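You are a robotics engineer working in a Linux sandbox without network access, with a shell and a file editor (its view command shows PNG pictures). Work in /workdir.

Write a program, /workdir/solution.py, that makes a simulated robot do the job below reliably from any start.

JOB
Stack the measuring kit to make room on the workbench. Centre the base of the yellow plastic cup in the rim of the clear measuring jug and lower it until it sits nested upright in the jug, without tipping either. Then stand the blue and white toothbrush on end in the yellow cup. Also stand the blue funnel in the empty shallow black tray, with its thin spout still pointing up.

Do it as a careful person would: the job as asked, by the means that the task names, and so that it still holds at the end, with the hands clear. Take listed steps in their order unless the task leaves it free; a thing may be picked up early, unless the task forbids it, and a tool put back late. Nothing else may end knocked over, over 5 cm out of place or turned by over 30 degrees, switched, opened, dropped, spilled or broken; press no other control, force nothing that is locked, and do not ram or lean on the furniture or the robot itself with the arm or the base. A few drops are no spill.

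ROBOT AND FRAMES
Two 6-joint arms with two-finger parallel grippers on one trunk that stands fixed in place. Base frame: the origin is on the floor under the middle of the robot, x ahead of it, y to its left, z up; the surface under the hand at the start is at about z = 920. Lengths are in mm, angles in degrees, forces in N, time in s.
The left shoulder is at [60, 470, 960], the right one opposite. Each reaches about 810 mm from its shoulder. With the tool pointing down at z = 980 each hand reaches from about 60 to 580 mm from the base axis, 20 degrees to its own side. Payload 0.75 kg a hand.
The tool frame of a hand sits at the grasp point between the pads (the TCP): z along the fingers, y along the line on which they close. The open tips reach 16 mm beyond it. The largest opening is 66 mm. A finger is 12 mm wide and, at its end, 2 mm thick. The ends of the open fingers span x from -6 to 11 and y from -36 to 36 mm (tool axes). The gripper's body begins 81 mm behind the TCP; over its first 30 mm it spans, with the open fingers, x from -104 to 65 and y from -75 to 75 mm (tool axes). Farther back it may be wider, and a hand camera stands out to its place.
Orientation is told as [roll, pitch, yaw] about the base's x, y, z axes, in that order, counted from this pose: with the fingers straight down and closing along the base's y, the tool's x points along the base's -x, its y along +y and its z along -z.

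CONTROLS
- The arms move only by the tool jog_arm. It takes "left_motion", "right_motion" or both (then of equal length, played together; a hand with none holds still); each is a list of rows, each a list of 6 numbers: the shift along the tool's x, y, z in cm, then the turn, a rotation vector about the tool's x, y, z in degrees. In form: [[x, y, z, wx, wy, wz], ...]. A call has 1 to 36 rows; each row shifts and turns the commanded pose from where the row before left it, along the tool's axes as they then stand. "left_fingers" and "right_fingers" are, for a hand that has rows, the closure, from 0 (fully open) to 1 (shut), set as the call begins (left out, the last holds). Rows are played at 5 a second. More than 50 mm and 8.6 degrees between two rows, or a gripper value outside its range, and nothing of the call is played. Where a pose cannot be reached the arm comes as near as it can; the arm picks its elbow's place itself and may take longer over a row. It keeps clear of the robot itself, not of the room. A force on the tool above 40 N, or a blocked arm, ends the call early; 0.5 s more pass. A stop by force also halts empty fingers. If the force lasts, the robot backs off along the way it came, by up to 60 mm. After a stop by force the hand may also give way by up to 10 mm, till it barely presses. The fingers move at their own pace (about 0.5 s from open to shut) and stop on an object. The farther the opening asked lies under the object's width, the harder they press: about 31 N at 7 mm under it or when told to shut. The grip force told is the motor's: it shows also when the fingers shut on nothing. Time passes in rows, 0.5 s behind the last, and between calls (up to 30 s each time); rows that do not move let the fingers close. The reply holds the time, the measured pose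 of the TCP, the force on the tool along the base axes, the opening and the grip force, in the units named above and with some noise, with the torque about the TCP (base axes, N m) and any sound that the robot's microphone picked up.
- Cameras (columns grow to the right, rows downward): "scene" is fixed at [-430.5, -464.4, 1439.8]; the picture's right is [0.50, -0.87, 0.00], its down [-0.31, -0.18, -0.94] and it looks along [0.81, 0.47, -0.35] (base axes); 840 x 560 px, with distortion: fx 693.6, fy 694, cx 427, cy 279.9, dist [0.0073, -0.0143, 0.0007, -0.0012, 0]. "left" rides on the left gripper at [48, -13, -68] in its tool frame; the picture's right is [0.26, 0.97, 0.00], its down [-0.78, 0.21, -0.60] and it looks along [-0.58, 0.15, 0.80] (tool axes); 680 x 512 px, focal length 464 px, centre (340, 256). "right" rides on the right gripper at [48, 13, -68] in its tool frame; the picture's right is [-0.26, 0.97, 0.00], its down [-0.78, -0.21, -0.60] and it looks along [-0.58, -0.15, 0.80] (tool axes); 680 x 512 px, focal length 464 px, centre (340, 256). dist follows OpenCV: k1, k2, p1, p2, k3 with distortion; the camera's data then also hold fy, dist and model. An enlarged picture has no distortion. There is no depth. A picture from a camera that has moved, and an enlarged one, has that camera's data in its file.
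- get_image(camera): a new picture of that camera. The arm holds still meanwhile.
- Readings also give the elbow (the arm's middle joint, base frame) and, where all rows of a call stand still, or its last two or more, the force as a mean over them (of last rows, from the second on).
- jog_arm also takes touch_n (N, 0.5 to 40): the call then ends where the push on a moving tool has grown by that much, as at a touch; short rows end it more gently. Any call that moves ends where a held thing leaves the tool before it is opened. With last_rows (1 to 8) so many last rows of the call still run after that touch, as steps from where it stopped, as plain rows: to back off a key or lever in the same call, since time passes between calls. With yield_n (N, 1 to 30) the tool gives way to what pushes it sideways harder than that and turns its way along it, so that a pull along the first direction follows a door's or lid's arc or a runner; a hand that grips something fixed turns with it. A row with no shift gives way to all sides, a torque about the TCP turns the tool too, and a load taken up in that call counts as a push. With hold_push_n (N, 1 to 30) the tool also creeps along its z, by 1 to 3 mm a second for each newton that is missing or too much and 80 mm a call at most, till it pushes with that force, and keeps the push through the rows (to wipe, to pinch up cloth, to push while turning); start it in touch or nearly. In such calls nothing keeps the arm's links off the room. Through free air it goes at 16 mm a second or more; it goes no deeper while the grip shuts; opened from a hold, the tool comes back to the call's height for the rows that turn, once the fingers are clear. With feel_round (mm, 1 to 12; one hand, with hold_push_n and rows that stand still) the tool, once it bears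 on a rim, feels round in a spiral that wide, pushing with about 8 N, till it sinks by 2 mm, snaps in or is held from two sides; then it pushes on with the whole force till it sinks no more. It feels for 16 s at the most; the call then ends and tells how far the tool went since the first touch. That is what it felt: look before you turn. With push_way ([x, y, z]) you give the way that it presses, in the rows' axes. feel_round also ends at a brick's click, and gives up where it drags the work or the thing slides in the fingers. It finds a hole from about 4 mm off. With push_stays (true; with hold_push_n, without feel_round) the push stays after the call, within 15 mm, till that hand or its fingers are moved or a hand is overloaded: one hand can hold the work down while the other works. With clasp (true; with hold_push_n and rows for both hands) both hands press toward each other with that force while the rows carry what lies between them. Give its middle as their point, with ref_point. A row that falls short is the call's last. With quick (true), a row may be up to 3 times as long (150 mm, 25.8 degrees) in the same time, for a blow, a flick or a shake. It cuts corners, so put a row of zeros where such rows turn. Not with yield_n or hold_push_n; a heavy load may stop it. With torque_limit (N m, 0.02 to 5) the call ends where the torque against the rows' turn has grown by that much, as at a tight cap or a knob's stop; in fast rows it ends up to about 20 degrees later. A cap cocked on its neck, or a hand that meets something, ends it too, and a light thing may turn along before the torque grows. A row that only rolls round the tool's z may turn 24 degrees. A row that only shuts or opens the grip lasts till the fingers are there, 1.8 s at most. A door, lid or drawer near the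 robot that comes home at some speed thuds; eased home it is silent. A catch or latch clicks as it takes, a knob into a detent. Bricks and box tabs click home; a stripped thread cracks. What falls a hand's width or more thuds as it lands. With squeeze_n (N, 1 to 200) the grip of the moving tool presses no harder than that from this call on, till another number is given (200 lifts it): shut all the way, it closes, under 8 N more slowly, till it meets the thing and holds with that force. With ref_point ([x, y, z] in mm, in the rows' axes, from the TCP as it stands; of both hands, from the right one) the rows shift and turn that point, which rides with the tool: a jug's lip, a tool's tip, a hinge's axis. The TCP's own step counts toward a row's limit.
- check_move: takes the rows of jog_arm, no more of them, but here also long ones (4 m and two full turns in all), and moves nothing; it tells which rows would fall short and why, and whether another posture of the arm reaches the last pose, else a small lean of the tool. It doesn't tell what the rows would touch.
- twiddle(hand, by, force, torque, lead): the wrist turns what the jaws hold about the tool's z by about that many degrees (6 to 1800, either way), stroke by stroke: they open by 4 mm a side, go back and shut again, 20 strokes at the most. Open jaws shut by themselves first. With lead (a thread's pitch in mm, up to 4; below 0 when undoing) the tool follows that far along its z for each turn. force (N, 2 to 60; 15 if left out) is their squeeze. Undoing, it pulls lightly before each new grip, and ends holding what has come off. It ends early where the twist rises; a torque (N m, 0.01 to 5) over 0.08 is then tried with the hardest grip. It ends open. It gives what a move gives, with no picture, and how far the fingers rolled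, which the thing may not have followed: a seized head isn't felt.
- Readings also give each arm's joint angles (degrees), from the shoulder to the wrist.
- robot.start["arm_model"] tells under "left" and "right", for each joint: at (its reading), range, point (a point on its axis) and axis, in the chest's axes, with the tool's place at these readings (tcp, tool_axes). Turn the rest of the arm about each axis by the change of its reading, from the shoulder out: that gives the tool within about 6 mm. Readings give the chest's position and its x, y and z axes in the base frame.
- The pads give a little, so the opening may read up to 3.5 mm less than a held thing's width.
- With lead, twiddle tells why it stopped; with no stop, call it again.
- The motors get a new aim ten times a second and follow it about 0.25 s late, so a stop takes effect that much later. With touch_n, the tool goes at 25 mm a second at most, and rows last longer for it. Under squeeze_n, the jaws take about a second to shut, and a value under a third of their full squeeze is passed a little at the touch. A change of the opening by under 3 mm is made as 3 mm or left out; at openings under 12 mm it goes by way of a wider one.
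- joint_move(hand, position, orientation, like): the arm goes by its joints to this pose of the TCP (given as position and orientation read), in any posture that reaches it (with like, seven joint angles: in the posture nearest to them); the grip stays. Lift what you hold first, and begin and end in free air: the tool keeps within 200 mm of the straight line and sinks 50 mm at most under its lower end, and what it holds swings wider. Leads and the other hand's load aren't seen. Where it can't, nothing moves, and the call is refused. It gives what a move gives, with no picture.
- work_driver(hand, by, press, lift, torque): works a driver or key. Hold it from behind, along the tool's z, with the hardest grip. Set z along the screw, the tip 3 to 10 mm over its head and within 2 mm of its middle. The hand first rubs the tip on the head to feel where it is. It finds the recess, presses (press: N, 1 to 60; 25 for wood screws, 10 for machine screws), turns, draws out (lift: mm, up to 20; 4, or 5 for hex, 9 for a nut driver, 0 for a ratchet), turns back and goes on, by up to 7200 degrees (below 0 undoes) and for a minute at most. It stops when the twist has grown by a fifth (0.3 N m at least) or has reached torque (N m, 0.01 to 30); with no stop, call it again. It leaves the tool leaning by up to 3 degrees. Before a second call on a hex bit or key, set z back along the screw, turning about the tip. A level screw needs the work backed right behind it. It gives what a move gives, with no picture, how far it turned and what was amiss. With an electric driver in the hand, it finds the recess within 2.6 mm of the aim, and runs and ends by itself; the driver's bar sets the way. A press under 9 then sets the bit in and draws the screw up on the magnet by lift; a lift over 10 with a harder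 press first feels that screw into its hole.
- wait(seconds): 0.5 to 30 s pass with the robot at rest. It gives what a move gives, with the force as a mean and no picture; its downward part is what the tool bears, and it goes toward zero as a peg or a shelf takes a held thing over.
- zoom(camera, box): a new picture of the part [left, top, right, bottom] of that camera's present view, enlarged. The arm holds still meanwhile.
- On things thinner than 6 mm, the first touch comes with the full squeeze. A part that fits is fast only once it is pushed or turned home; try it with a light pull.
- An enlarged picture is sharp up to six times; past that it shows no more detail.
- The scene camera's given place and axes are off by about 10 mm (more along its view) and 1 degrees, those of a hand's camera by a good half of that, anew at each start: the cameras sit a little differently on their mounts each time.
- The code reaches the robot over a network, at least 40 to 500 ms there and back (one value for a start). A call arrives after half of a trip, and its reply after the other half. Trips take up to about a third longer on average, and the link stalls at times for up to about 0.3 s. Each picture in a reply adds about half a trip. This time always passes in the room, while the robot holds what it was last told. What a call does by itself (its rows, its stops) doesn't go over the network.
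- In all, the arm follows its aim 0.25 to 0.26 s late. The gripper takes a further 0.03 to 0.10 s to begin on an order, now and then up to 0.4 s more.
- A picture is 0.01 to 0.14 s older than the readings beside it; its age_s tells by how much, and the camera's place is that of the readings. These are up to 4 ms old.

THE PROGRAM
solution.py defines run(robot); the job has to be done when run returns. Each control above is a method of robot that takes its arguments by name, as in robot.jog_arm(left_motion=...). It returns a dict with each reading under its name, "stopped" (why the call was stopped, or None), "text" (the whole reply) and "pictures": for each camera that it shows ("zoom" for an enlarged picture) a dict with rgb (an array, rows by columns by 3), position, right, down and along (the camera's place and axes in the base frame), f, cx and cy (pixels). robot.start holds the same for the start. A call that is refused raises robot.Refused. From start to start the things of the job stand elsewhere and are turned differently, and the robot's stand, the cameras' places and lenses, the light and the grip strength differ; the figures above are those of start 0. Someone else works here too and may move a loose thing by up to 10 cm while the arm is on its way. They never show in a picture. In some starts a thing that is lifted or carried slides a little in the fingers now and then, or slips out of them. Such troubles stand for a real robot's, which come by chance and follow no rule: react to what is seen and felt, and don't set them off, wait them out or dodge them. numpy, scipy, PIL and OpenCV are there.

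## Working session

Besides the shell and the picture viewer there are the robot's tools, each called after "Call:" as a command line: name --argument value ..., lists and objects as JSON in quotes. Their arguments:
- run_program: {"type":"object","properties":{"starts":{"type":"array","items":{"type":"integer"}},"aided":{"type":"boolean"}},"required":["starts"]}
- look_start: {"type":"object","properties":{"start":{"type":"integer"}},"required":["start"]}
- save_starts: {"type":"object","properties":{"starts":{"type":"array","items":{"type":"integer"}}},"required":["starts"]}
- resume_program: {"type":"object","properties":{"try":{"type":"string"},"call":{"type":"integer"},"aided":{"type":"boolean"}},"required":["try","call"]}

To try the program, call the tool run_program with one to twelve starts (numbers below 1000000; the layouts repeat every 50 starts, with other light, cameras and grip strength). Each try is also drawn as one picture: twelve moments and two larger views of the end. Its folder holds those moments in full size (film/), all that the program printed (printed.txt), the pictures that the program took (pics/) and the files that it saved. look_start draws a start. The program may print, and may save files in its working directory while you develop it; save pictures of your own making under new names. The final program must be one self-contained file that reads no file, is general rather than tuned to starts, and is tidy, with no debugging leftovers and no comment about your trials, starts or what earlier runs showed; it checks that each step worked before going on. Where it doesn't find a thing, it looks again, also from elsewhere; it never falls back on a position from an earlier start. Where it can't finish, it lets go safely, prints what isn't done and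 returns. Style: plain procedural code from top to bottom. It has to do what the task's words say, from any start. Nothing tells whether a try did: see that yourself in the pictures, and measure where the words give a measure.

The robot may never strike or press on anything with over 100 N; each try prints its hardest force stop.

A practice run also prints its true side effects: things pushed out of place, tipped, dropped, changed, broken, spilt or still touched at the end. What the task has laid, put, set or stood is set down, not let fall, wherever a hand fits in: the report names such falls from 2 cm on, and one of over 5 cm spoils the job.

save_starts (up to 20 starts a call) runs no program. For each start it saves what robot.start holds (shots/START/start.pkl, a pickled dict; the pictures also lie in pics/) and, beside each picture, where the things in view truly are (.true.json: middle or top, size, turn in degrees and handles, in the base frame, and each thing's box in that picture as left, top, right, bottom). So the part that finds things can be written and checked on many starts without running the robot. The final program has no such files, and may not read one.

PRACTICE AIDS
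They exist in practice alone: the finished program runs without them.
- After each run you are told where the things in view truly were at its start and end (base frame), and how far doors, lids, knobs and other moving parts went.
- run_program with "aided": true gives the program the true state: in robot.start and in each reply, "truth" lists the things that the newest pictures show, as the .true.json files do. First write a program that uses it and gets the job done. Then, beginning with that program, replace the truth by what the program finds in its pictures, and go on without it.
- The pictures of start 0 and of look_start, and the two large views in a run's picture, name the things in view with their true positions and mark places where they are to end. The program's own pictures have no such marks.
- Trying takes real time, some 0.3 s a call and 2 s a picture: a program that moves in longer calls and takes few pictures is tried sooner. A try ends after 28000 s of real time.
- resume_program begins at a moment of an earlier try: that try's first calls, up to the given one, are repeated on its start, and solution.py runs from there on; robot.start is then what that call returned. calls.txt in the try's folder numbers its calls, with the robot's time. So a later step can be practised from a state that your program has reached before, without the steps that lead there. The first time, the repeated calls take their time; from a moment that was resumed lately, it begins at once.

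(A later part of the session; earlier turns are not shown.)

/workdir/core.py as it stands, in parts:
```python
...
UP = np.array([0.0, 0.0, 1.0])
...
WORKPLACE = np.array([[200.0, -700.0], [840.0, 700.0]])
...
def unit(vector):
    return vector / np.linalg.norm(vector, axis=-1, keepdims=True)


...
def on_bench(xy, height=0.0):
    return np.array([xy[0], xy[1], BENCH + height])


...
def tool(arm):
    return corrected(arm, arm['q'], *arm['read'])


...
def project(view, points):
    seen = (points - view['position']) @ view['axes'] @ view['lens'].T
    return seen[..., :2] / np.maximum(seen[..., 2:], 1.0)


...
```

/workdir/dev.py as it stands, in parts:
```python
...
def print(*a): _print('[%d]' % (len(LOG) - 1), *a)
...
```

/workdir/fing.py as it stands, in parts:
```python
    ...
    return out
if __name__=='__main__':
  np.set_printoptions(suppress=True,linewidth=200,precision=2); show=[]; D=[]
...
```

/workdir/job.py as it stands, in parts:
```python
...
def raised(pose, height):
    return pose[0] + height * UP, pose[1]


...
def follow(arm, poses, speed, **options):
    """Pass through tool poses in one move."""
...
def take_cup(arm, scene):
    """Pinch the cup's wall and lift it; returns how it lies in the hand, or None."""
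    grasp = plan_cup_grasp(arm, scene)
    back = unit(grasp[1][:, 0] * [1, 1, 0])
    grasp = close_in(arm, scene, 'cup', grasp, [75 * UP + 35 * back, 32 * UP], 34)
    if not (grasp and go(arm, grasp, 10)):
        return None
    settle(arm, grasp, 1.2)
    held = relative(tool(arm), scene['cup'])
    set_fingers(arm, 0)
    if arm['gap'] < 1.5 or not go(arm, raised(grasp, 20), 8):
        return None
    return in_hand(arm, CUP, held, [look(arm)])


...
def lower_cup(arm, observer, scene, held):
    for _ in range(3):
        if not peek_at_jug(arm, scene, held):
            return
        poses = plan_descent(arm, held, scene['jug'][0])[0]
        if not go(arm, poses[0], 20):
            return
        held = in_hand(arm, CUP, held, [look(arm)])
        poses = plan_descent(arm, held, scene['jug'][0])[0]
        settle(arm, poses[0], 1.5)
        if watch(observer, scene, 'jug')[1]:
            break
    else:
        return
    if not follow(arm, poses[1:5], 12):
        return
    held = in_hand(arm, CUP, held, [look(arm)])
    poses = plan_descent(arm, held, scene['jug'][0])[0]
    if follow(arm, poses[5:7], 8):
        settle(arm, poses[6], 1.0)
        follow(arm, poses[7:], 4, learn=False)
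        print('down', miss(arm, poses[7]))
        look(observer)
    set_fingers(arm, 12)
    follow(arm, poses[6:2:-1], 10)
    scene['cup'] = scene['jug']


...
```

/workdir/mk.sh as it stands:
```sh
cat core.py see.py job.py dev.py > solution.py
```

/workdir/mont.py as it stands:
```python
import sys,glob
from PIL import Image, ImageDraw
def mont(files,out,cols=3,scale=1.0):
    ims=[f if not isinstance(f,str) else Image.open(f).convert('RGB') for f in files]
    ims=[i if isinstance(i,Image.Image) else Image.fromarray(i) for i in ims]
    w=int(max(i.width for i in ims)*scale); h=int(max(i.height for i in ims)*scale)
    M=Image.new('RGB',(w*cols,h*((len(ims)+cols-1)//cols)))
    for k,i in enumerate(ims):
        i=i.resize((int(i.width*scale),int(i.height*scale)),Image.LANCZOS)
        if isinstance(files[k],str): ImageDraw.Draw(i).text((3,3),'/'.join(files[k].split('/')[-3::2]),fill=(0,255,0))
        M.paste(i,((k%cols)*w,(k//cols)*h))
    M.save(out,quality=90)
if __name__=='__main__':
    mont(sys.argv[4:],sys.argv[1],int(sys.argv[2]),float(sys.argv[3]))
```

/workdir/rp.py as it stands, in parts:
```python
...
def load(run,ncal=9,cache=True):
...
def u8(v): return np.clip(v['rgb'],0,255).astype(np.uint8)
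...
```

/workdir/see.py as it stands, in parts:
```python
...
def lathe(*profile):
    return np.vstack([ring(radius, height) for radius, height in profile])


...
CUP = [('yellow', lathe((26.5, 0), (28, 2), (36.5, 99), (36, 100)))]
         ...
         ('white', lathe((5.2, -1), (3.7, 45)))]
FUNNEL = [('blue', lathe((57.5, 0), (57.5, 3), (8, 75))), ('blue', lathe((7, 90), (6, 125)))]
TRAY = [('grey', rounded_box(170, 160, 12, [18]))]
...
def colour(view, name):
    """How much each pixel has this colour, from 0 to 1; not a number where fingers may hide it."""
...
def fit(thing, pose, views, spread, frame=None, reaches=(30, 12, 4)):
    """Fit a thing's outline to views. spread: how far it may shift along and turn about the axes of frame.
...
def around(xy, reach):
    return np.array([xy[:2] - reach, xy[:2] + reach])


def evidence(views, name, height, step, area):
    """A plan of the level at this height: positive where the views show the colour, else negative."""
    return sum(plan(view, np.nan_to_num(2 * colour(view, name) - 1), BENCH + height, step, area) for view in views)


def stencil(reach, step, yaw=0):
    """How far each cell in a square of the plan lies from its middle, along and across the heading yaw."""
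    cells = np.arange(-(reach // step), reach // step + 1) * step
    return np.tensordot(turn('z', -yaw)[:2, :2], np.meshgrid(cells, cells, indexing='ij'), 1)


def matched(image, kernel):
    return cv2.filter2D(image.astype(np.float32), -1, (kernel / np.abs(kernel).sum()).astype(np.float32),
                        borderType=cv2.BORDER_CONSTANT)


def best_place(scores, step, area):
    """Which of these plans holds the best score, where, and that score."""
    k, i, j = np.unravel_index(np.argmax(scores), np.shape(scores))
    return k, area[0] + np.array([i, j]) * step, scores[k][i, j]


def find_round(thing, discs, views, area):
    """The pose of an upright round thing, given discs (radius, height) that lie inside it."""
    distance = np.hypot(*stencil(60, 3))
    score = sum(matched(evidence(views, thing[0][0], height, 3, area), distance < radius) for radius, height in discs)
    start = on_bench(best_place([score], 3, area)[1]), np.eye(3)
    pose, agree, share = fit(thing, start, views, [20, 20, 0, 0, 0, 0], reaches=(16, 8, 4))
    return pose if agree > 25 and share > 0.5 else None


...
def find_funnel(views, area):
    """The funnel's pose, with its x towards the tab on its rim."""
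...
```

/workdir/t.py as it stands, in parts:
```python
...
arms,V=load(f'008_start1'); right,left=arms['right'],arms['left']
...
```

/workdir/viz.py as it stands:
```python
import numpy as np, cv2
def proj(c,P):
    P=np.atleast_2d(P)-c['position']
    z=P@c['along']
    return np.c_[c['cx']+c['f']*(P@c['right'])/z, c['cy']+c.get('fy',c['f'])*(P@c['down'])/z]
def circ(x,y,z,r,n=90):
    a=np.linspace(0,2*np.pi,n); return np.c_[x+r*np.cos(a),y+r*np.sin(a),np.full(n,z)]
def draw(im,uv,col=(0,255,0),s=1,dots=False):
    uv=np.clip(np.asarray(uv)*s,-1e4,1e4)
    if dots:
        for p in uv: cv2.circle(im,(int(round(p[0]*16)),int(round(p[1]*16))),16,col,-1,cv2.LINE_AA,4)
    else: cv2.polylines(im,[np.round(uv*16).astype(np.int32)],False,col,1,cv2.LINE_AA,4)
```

```bash
cd /workdir && head -60 runs/009_start1/printed.txt
```

```text
[16] cal 0.18148387119131043 [ 0.  -0.6  1.   1.8 -0.6 -4.5] [-4.1 -0.   2.1 -1.1  0.1 -0.1]
[32] cal 0.19607259934246424 [ 0.   0.   0.1 -0.8  0.7 -1.2] [ 4.8  1.8  2.8 -0.  -0.4 -0.6]
[36] nested None [ 402.  -346.9  924.7] 0.8930292821026504 1.0
[38] post jug [ 0.8 -0.8  0. ]
[42] close cup 102 1.0 [-0.4  0.2  0. ]
[44] close cup 97 1.0 [ 0.3 -0.   0. ]
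[49]       T plastic cup [405.0, -345.0, 970.0] tilt 0 yaw -1.0
[50]       T plastic cup [404.0, -345.0, 988.0] tilt 1 yaw -2.0
[51] in hand 75 1.04 [ 20.4 -25.1 100.7] [-10.5  -5.2 -56.1] was [ 19.4 -28.3 101.6] [ -9.9  -4.5 -56.3] gap 1.8
[52]       T plastic cup [404.0, -345.0, 1144.0] tilt 1 yaw -2.0
[53]       T plastic cup [494.0, -232.0, 1137.0] tilt 10 yaw 22.0
[54]       T plastic cup [494.0, -231.0, 1137.0] tilt 10 yaw 22.0
[54] peek [0.8 0.8 0. ]
[55]       T plastic cup [435.0, -95.0, 1132.0] tilt 10 yaw 22.0
[56] in hand 62 0.95 [ 19.9 -25.7 102.6] [-10.6  -5.2 -56.1] was [ 20.4 -25.1 100.7] [-10.5  -5.2 -56.1] gap 1.8
[57]       T plastic cup [434.0, -94.0, 1129.0] tilt 10 yaw 22.0
[58]       T plastic cup [433.0, -96.0, 1133.0] tilt 10 yaw 22.0
[59]       T plastic cup [433.0, -97.0, 1136.0] tilt 11 yaw 22.0
[60]       T plastic cup [434.0, -97.0, 1135.0] tilt 11 yaw 22.0
[61]       T plastic cup [434.0, -97.0, 1134.0] tilt 11 yaw 22.0
[61] watch jug [-0.8 -0.8  0. ]
[62]       T plastic cup [439.0, -89.0, 1030.0] tilt 1 yaw 9.0
[63] in hand 77 1.04 [ 20.2 -25.2 101.2] [-10.3  -5.1 -56.1] was [ 19.9 -25.7 102.6] [-10.6  -5.2 -56.1] gap 1.8
[64]       T plastic cup [446.0, -90.0, 990.0] tilt 6 yaw 9.0
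[65]       T plastic cup [445.0, -90.0, 987.0] tilt 6 yaw 9.0
[66]       T plastic cup [444.0, -89.0, 986.0] tilt 6 yaw 9.0
[67]       T plastic cup [444.0, -89.0, 978.0] tilt 9 yaw 9.0
[67] down [-0.1  0.3  3. ]
[69]       T plastic cup [443.0, -90.0, 976.0] tilt 4 yaw 5.0
[70]       T plastic cup [447.0, -91.0, 974.0] tilt 0 yaw 6.0
[74] nested [-7.6  1.2  0. ] [444.3 -90.1 927.1] 0.22899773532845943 1.0
[76] post cup [-2.1  6.5  0. ]
[84] close brush 83 0.78 [-0.4 -2.2  0. ]
[86] close brush 82 0.68 [-0.2 -1.9  0. ]
[93] brush down [ 0.1 -0.8 -0.7] 25.000000000000004
[94]       T cleaning toothbrush [308.0, -407.0, 928.0] tilt 0 yaw -97.0
[94] gap 8.0
[95]       T cleaning toothbrush [307.0, -406.0, 953.0] tilt 0 yaw -97.0
[96]       T cleaning toothbrush [306.0, -407.0, 1196.0] tilt 0 yaw -97.0
[97]       T cleaning toothbrush [479.0, -330.0, 1197.0] tilt 34 yaw 177.0
[98]       T cleaning toothbrush [455.0, -85.0, 1192.0] tilt 82 yaw 72.0
[99]       T cleaning toothbrush [454.0, -82.0, 1192.0] tilt 83 yaw 66.0
[100] watch cup [ 0.4 -0.1  0. ]
[100] in hand 41 0.53 [-41.5   0.4  34.6] [ 51.2   0.3 -25.7] was [-39.8   0.3  31.9] [ 52.   -0.1 -24.1] gap 8.0
[101]       T cleaning toothbrush [452.0, -85.0, 1175.0] tilt 80 yaw 63.0
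[102] watch cup [0.2 0.  0. ]
[102] in hand 41 0.55 [-42.9   1.1  35.1] [ 51.3   0.3 -25.6] was [-41.5   0.4  34.6] [ 51.2   0.3 -25.7] gap 8.0
[103]       T cleaning toothbrush [458.0, -71.0, 1043.0] tilt 78 yaw 62.0
[104]       T cleaning toothbrush [457.0, -70.0, 1023.0] tilt 77 yaw 63.0
[104] down [-0.8 -0.7 -0.1]
[106]       T cleaning toothbrush [457.0, -70.0, 1021.0] tilt 77 yaw 63.0
[111] looking round for the cup
[130] looking round for the cup
[149] looking round for the cup
[168] looking round for the cup
[187] post cup [-0.8  7.3  0. ]
[190] looking round for the brush
[213] in tray [-196.7  -58.2    0.7] 1.1634094253451788 0.8539325842696629
[215] post tray [1.1 5.1 0. ]
[218] close funnel 119 0.82 [0.1 0.6 0. ]
```

View /workdir/runs/009_start1/film.png

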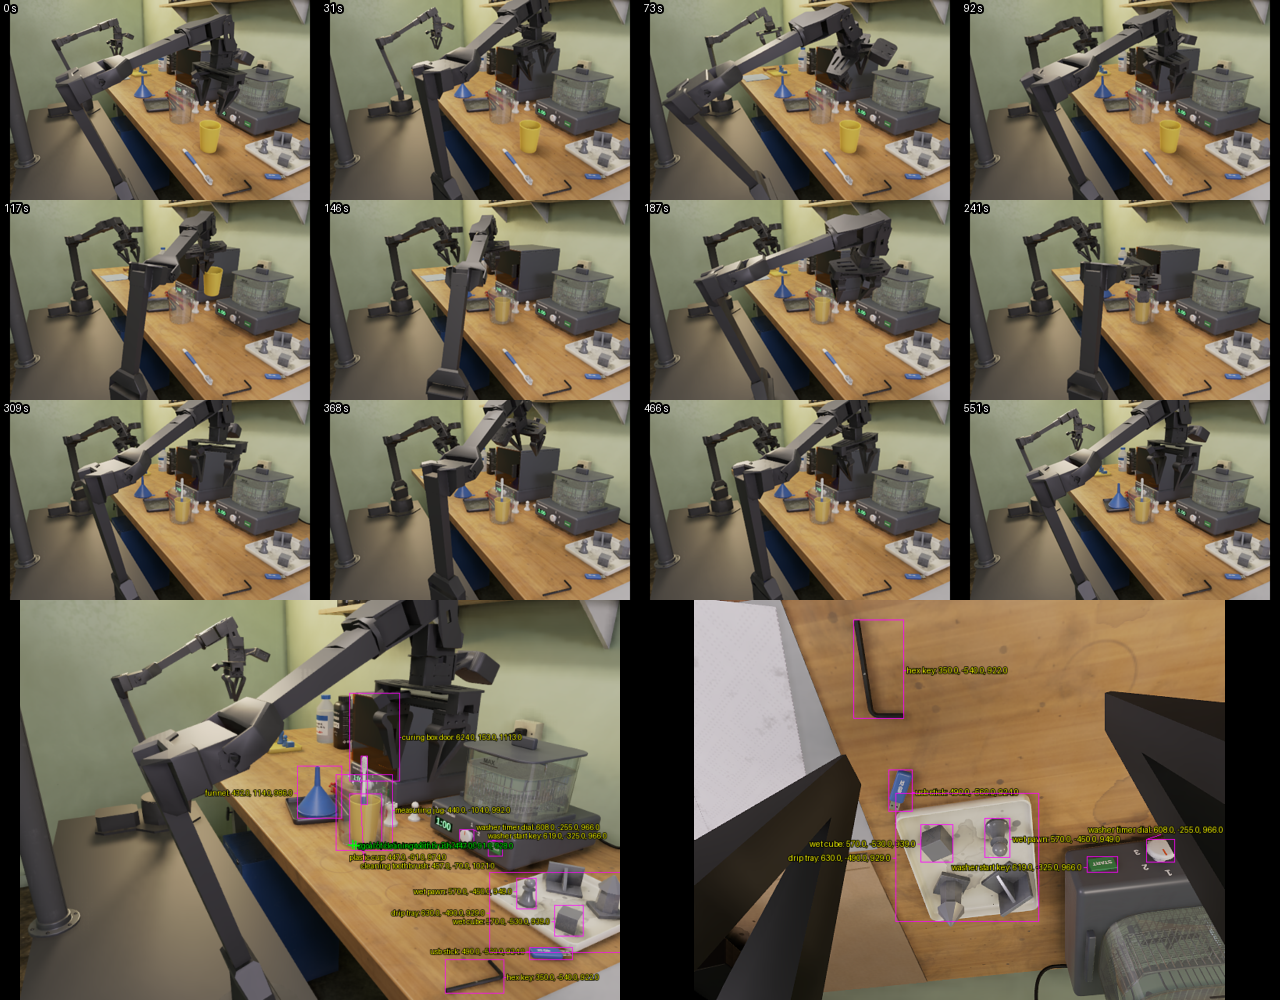

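```bash
cd /workdir && cat > show.py <<'E'
from rp import *
def show(run,calls=None,out='v/a.jpg',cols=4,scale=.6,arms=None,V=None):
    if V is None: arms,V=load(run)
    vs=sorted(V['right'][9:]+V['left'][9:],key=lambda v:v['call'])
    ims=[]
    for v in vs:
        if calls is None or calls(v['call']):
            im=u8(v).copy(); cv2.putText(im,'%d %s'%(v['call'],v['arm']['hand']),(8,500),0,1,(0,255,0),2); ims.append(im)
    mont(ims,out,cols,scale); return len(ims)
if __name__=='__main__':
    rs=[tuple(map(int,a.split('-'))) for a in sys.argv[2:]]
    print(show(sys.argv[1],lambda c:any(r[0]<=c<=r[-1] for r in rs)))
E
python3 show.py 009_start1 33-112
```

```text
21
```

View /workdir/v/a.jpg

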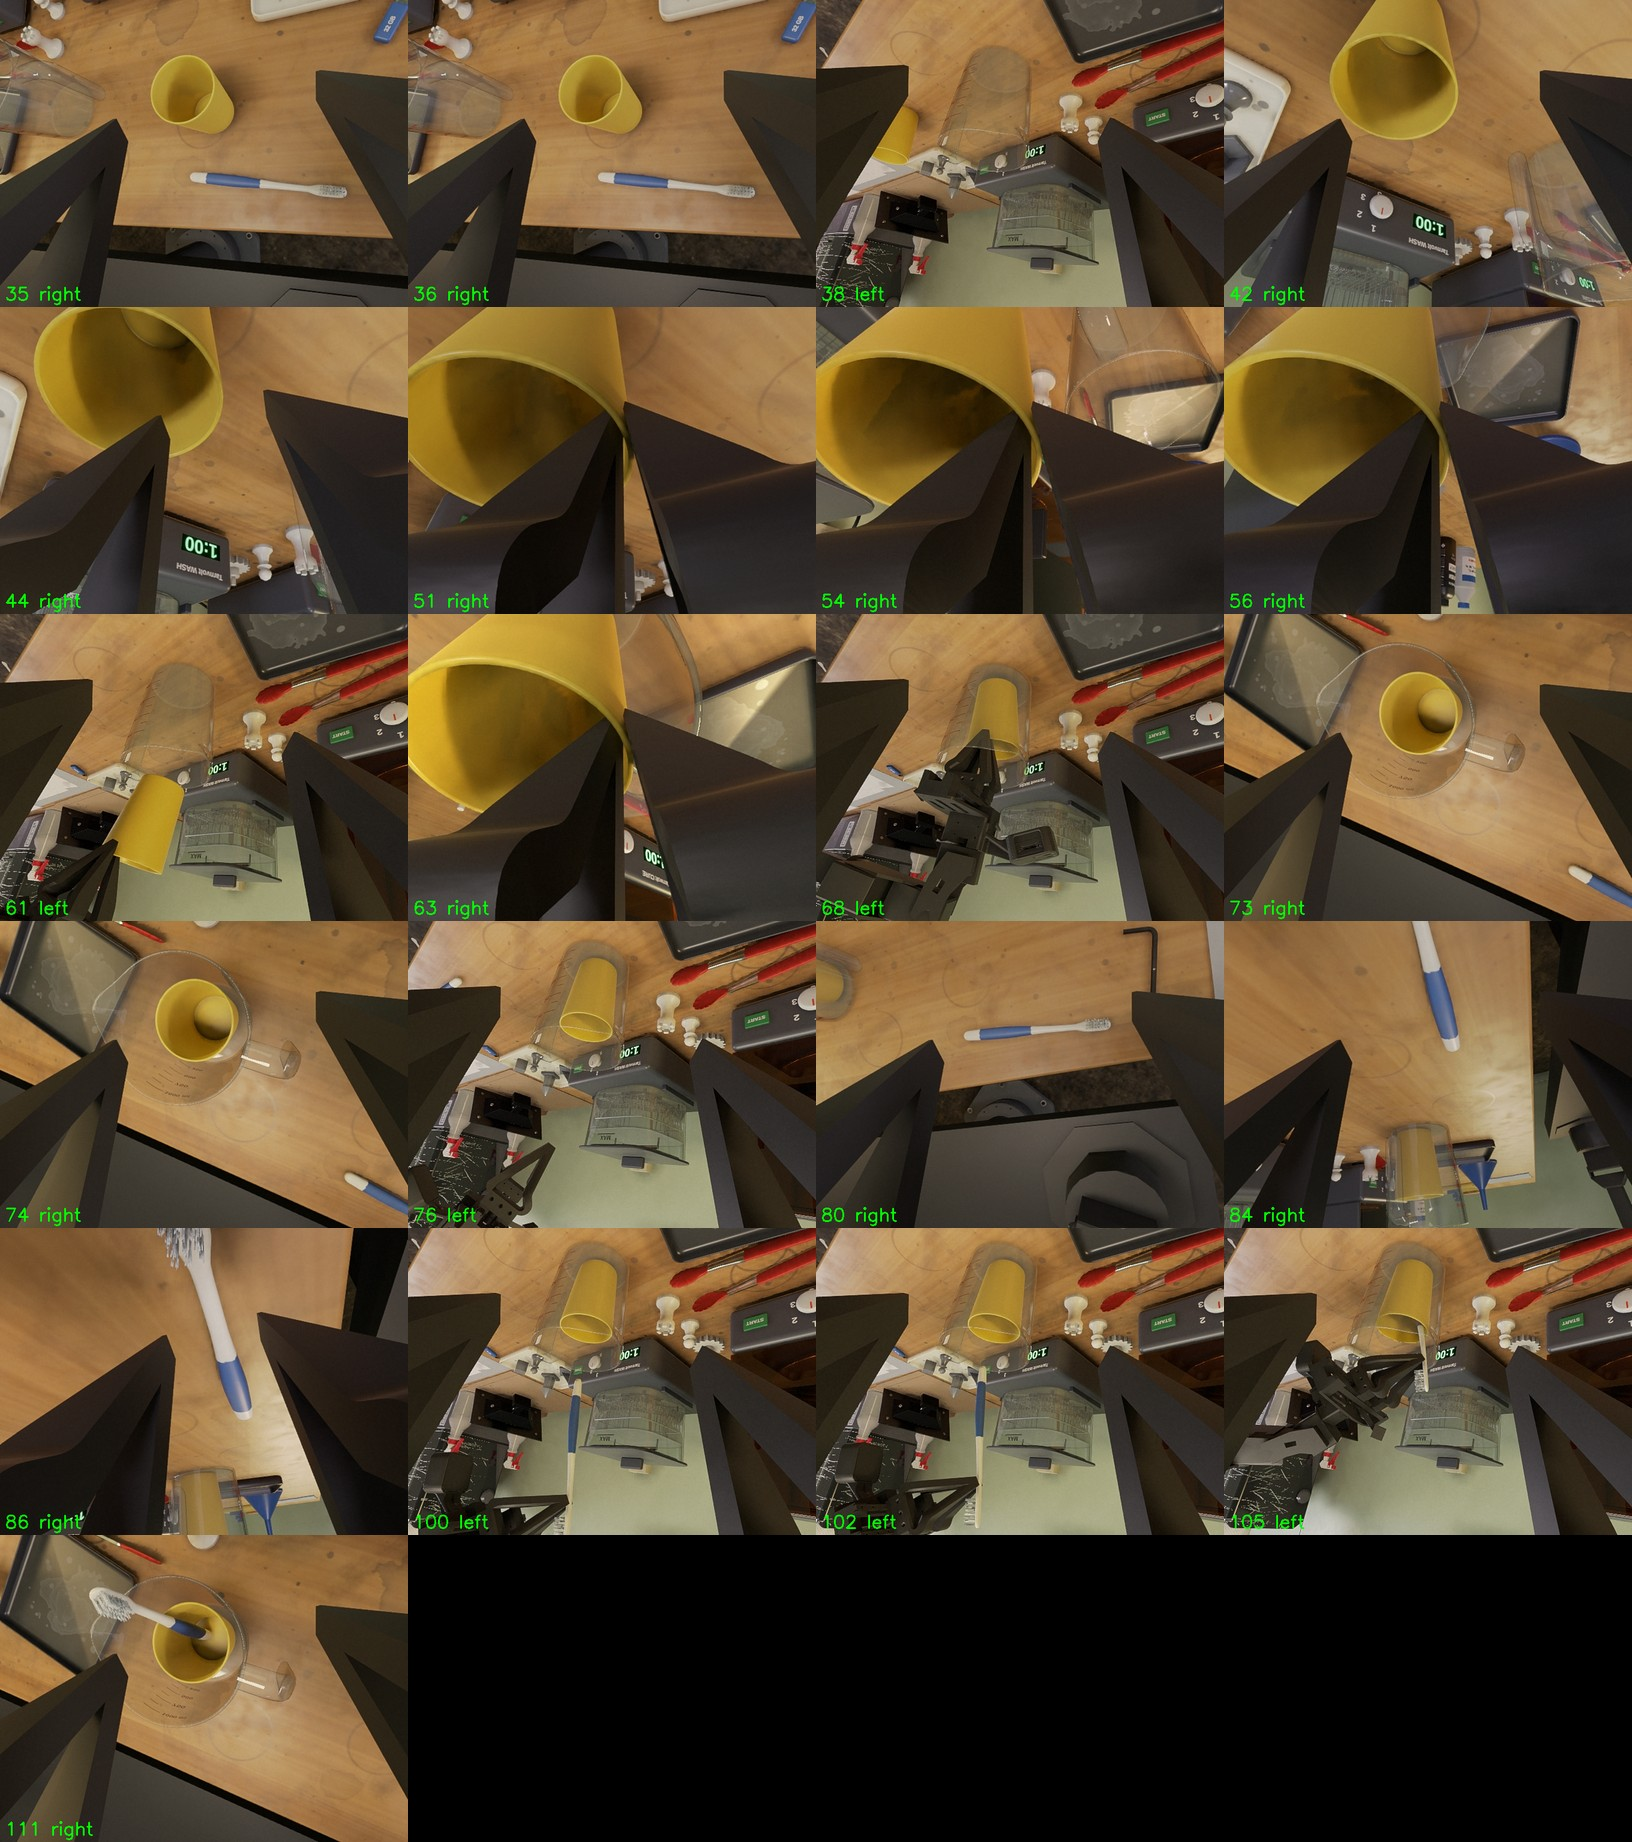

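```bash
cd /workdir && python3 show.py 009_start1 208-242; cat > t.py <<'E'
from rp import *
arms,V=load('009_start1')
v=[v for v in V['right'] if v['call']==111][0]
A=around(np.array([444,-90.]),250)
distance = np.hypot(*stencil(60, 3))
score = sum(matched(evidence([v], 'yellow', height, 3, A), distance < radius) for radius, height in [(26, 5), (30, 50), (34, 97)])
print(best_place([score],3,A), score[83,83])
print(fit(CUP,(on_bench([444,-90]),np.eye(3)),[v],[20,20,0,0,0,0],reaches=(16,8,4)))
ims=[]
for n in ('yellow','blue','white'):
    c=colour(v,n); im=np.repeat((np.nan_to_num(c)*255).astype(np.uint8)[...,None],3,2); im[np.isnan(c)]=(80,0,0); ims.append(im)
mont(ims,'v/b.jpg',3,.6)
E
python3 t.py
```

```text
11
(np.int64(0), array([416., -79.]), np.float32(1.8553876)) 1.6748321
((array([443.7, -88.1, 920. ]), array([[1., 0., 0.],
       [0., 1., 0.],
       [0., 0., 1.]])), np.int64(66), np.float64(0.9565217391304348))
```

View /workdir/v/a.jpg

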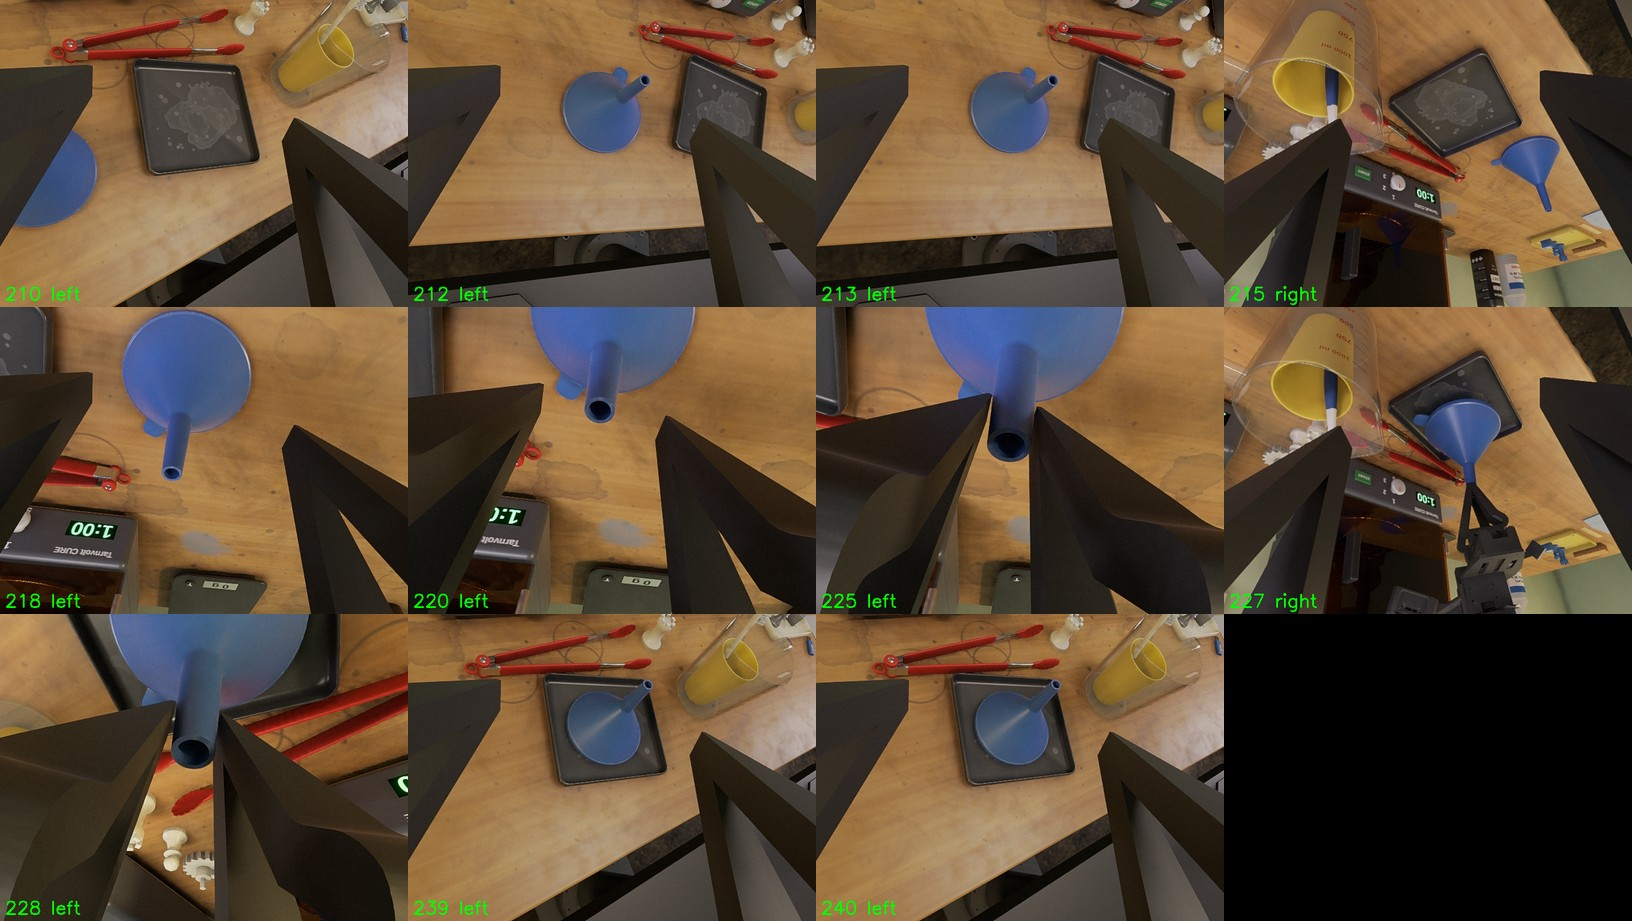

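View /workdir/v/b.jpg

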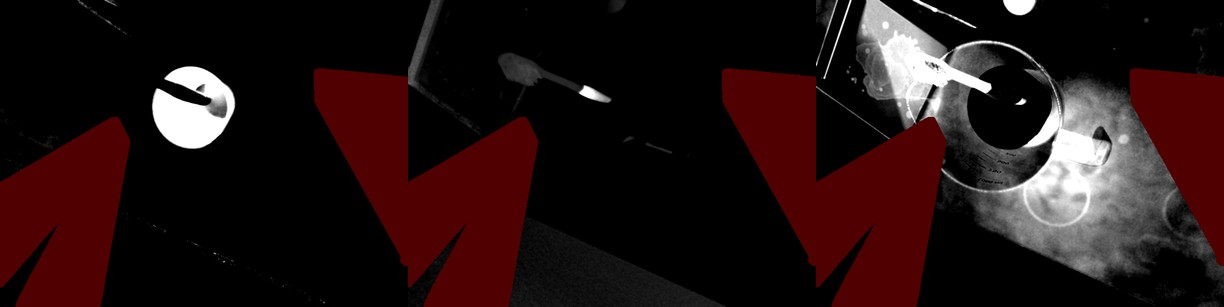

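```bash
cd /workdir && cat > t.py <<'E'
from rp import *
arms,V=load('009_start1')
ims=[]
f=find_funnel(V['left'][:9],WORKPLACE)
for v in [v for v in V['right']+V['left'] if v['call'] in (215,218)]+[V['left'][3]]:
    p=fit(FUNNEL,f,[v],[20,20,0,0,0,0])[0]
    side=unit(np.cross(p[0]-v['position'],UP))
    a,b=np.meshgrid(np.arange(-70,70,.25),np.arange(135,-10,-.25))
    P=p[0]+a[...,None]*side+b[...,None]*UP
    uv=project(v,P).astype(np.float32); im=cv2.remap(u8(v),uv[...,0],uv[...,1],cv2.INTER_LINEAR)
    im[20::40,::6]=(0,255,0); im[::6,::40]=(0,255,0); ims.append(im)
mont(ims,'v/a.jpg',3,1)
E
python3 t.py
```

```text
(no output)
```

View /workdir/v/a.jpg

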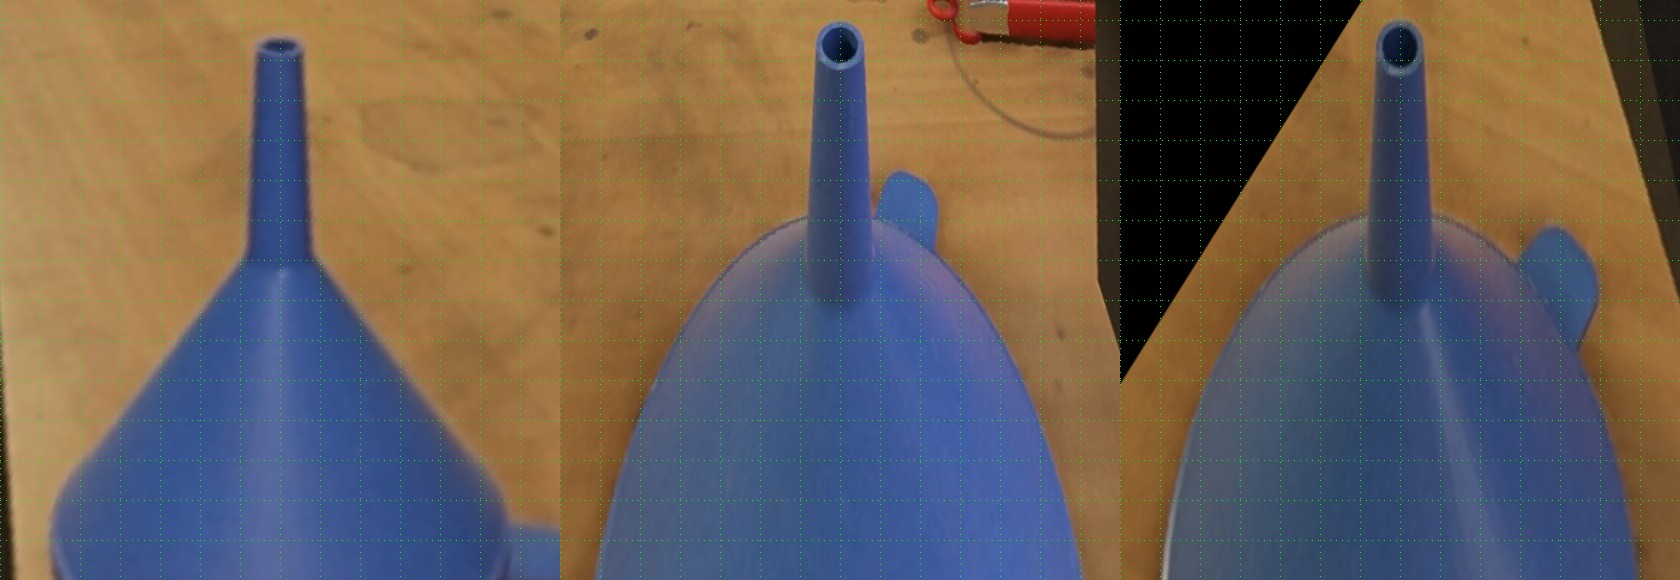

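```bash
cd /workdir && python3 - <<'E'
s=open('see.py').read()
s=s.replace("lathe((57.5, 0), (57.5, 3), (8, 75))), ('blue', lathe((7, 90), (6, 125)))","lathe((57.5, 0), (57, 3), (8.5, 71))), ('blue', lathe((7.5, 90), (6, 124.5)))")
s=s.replace("fit(thing, start, views, [20, 20, 0, 0, 0, 0], reaches=(16, 8, 4))","fit(thing, start, views, [30, 30, 0, 0, 0, 0], reaches=(45, 20, 8, 4))")
open('see.py','w').write(s)
s=open('job.py').read()
s=s.replace("    follow(arm, poses[6:2:-1], 10)\n","    follow(arm, [raised(tool(arm), 20), poses[4], poses[3]], 10)\n")
s=s.replace("arm['gap'] < 1.5 or","arm['gap'] < 0.9 or")
open('job.py','w').write(s)
E
sh mk.sh
```

```text
(no output)
```

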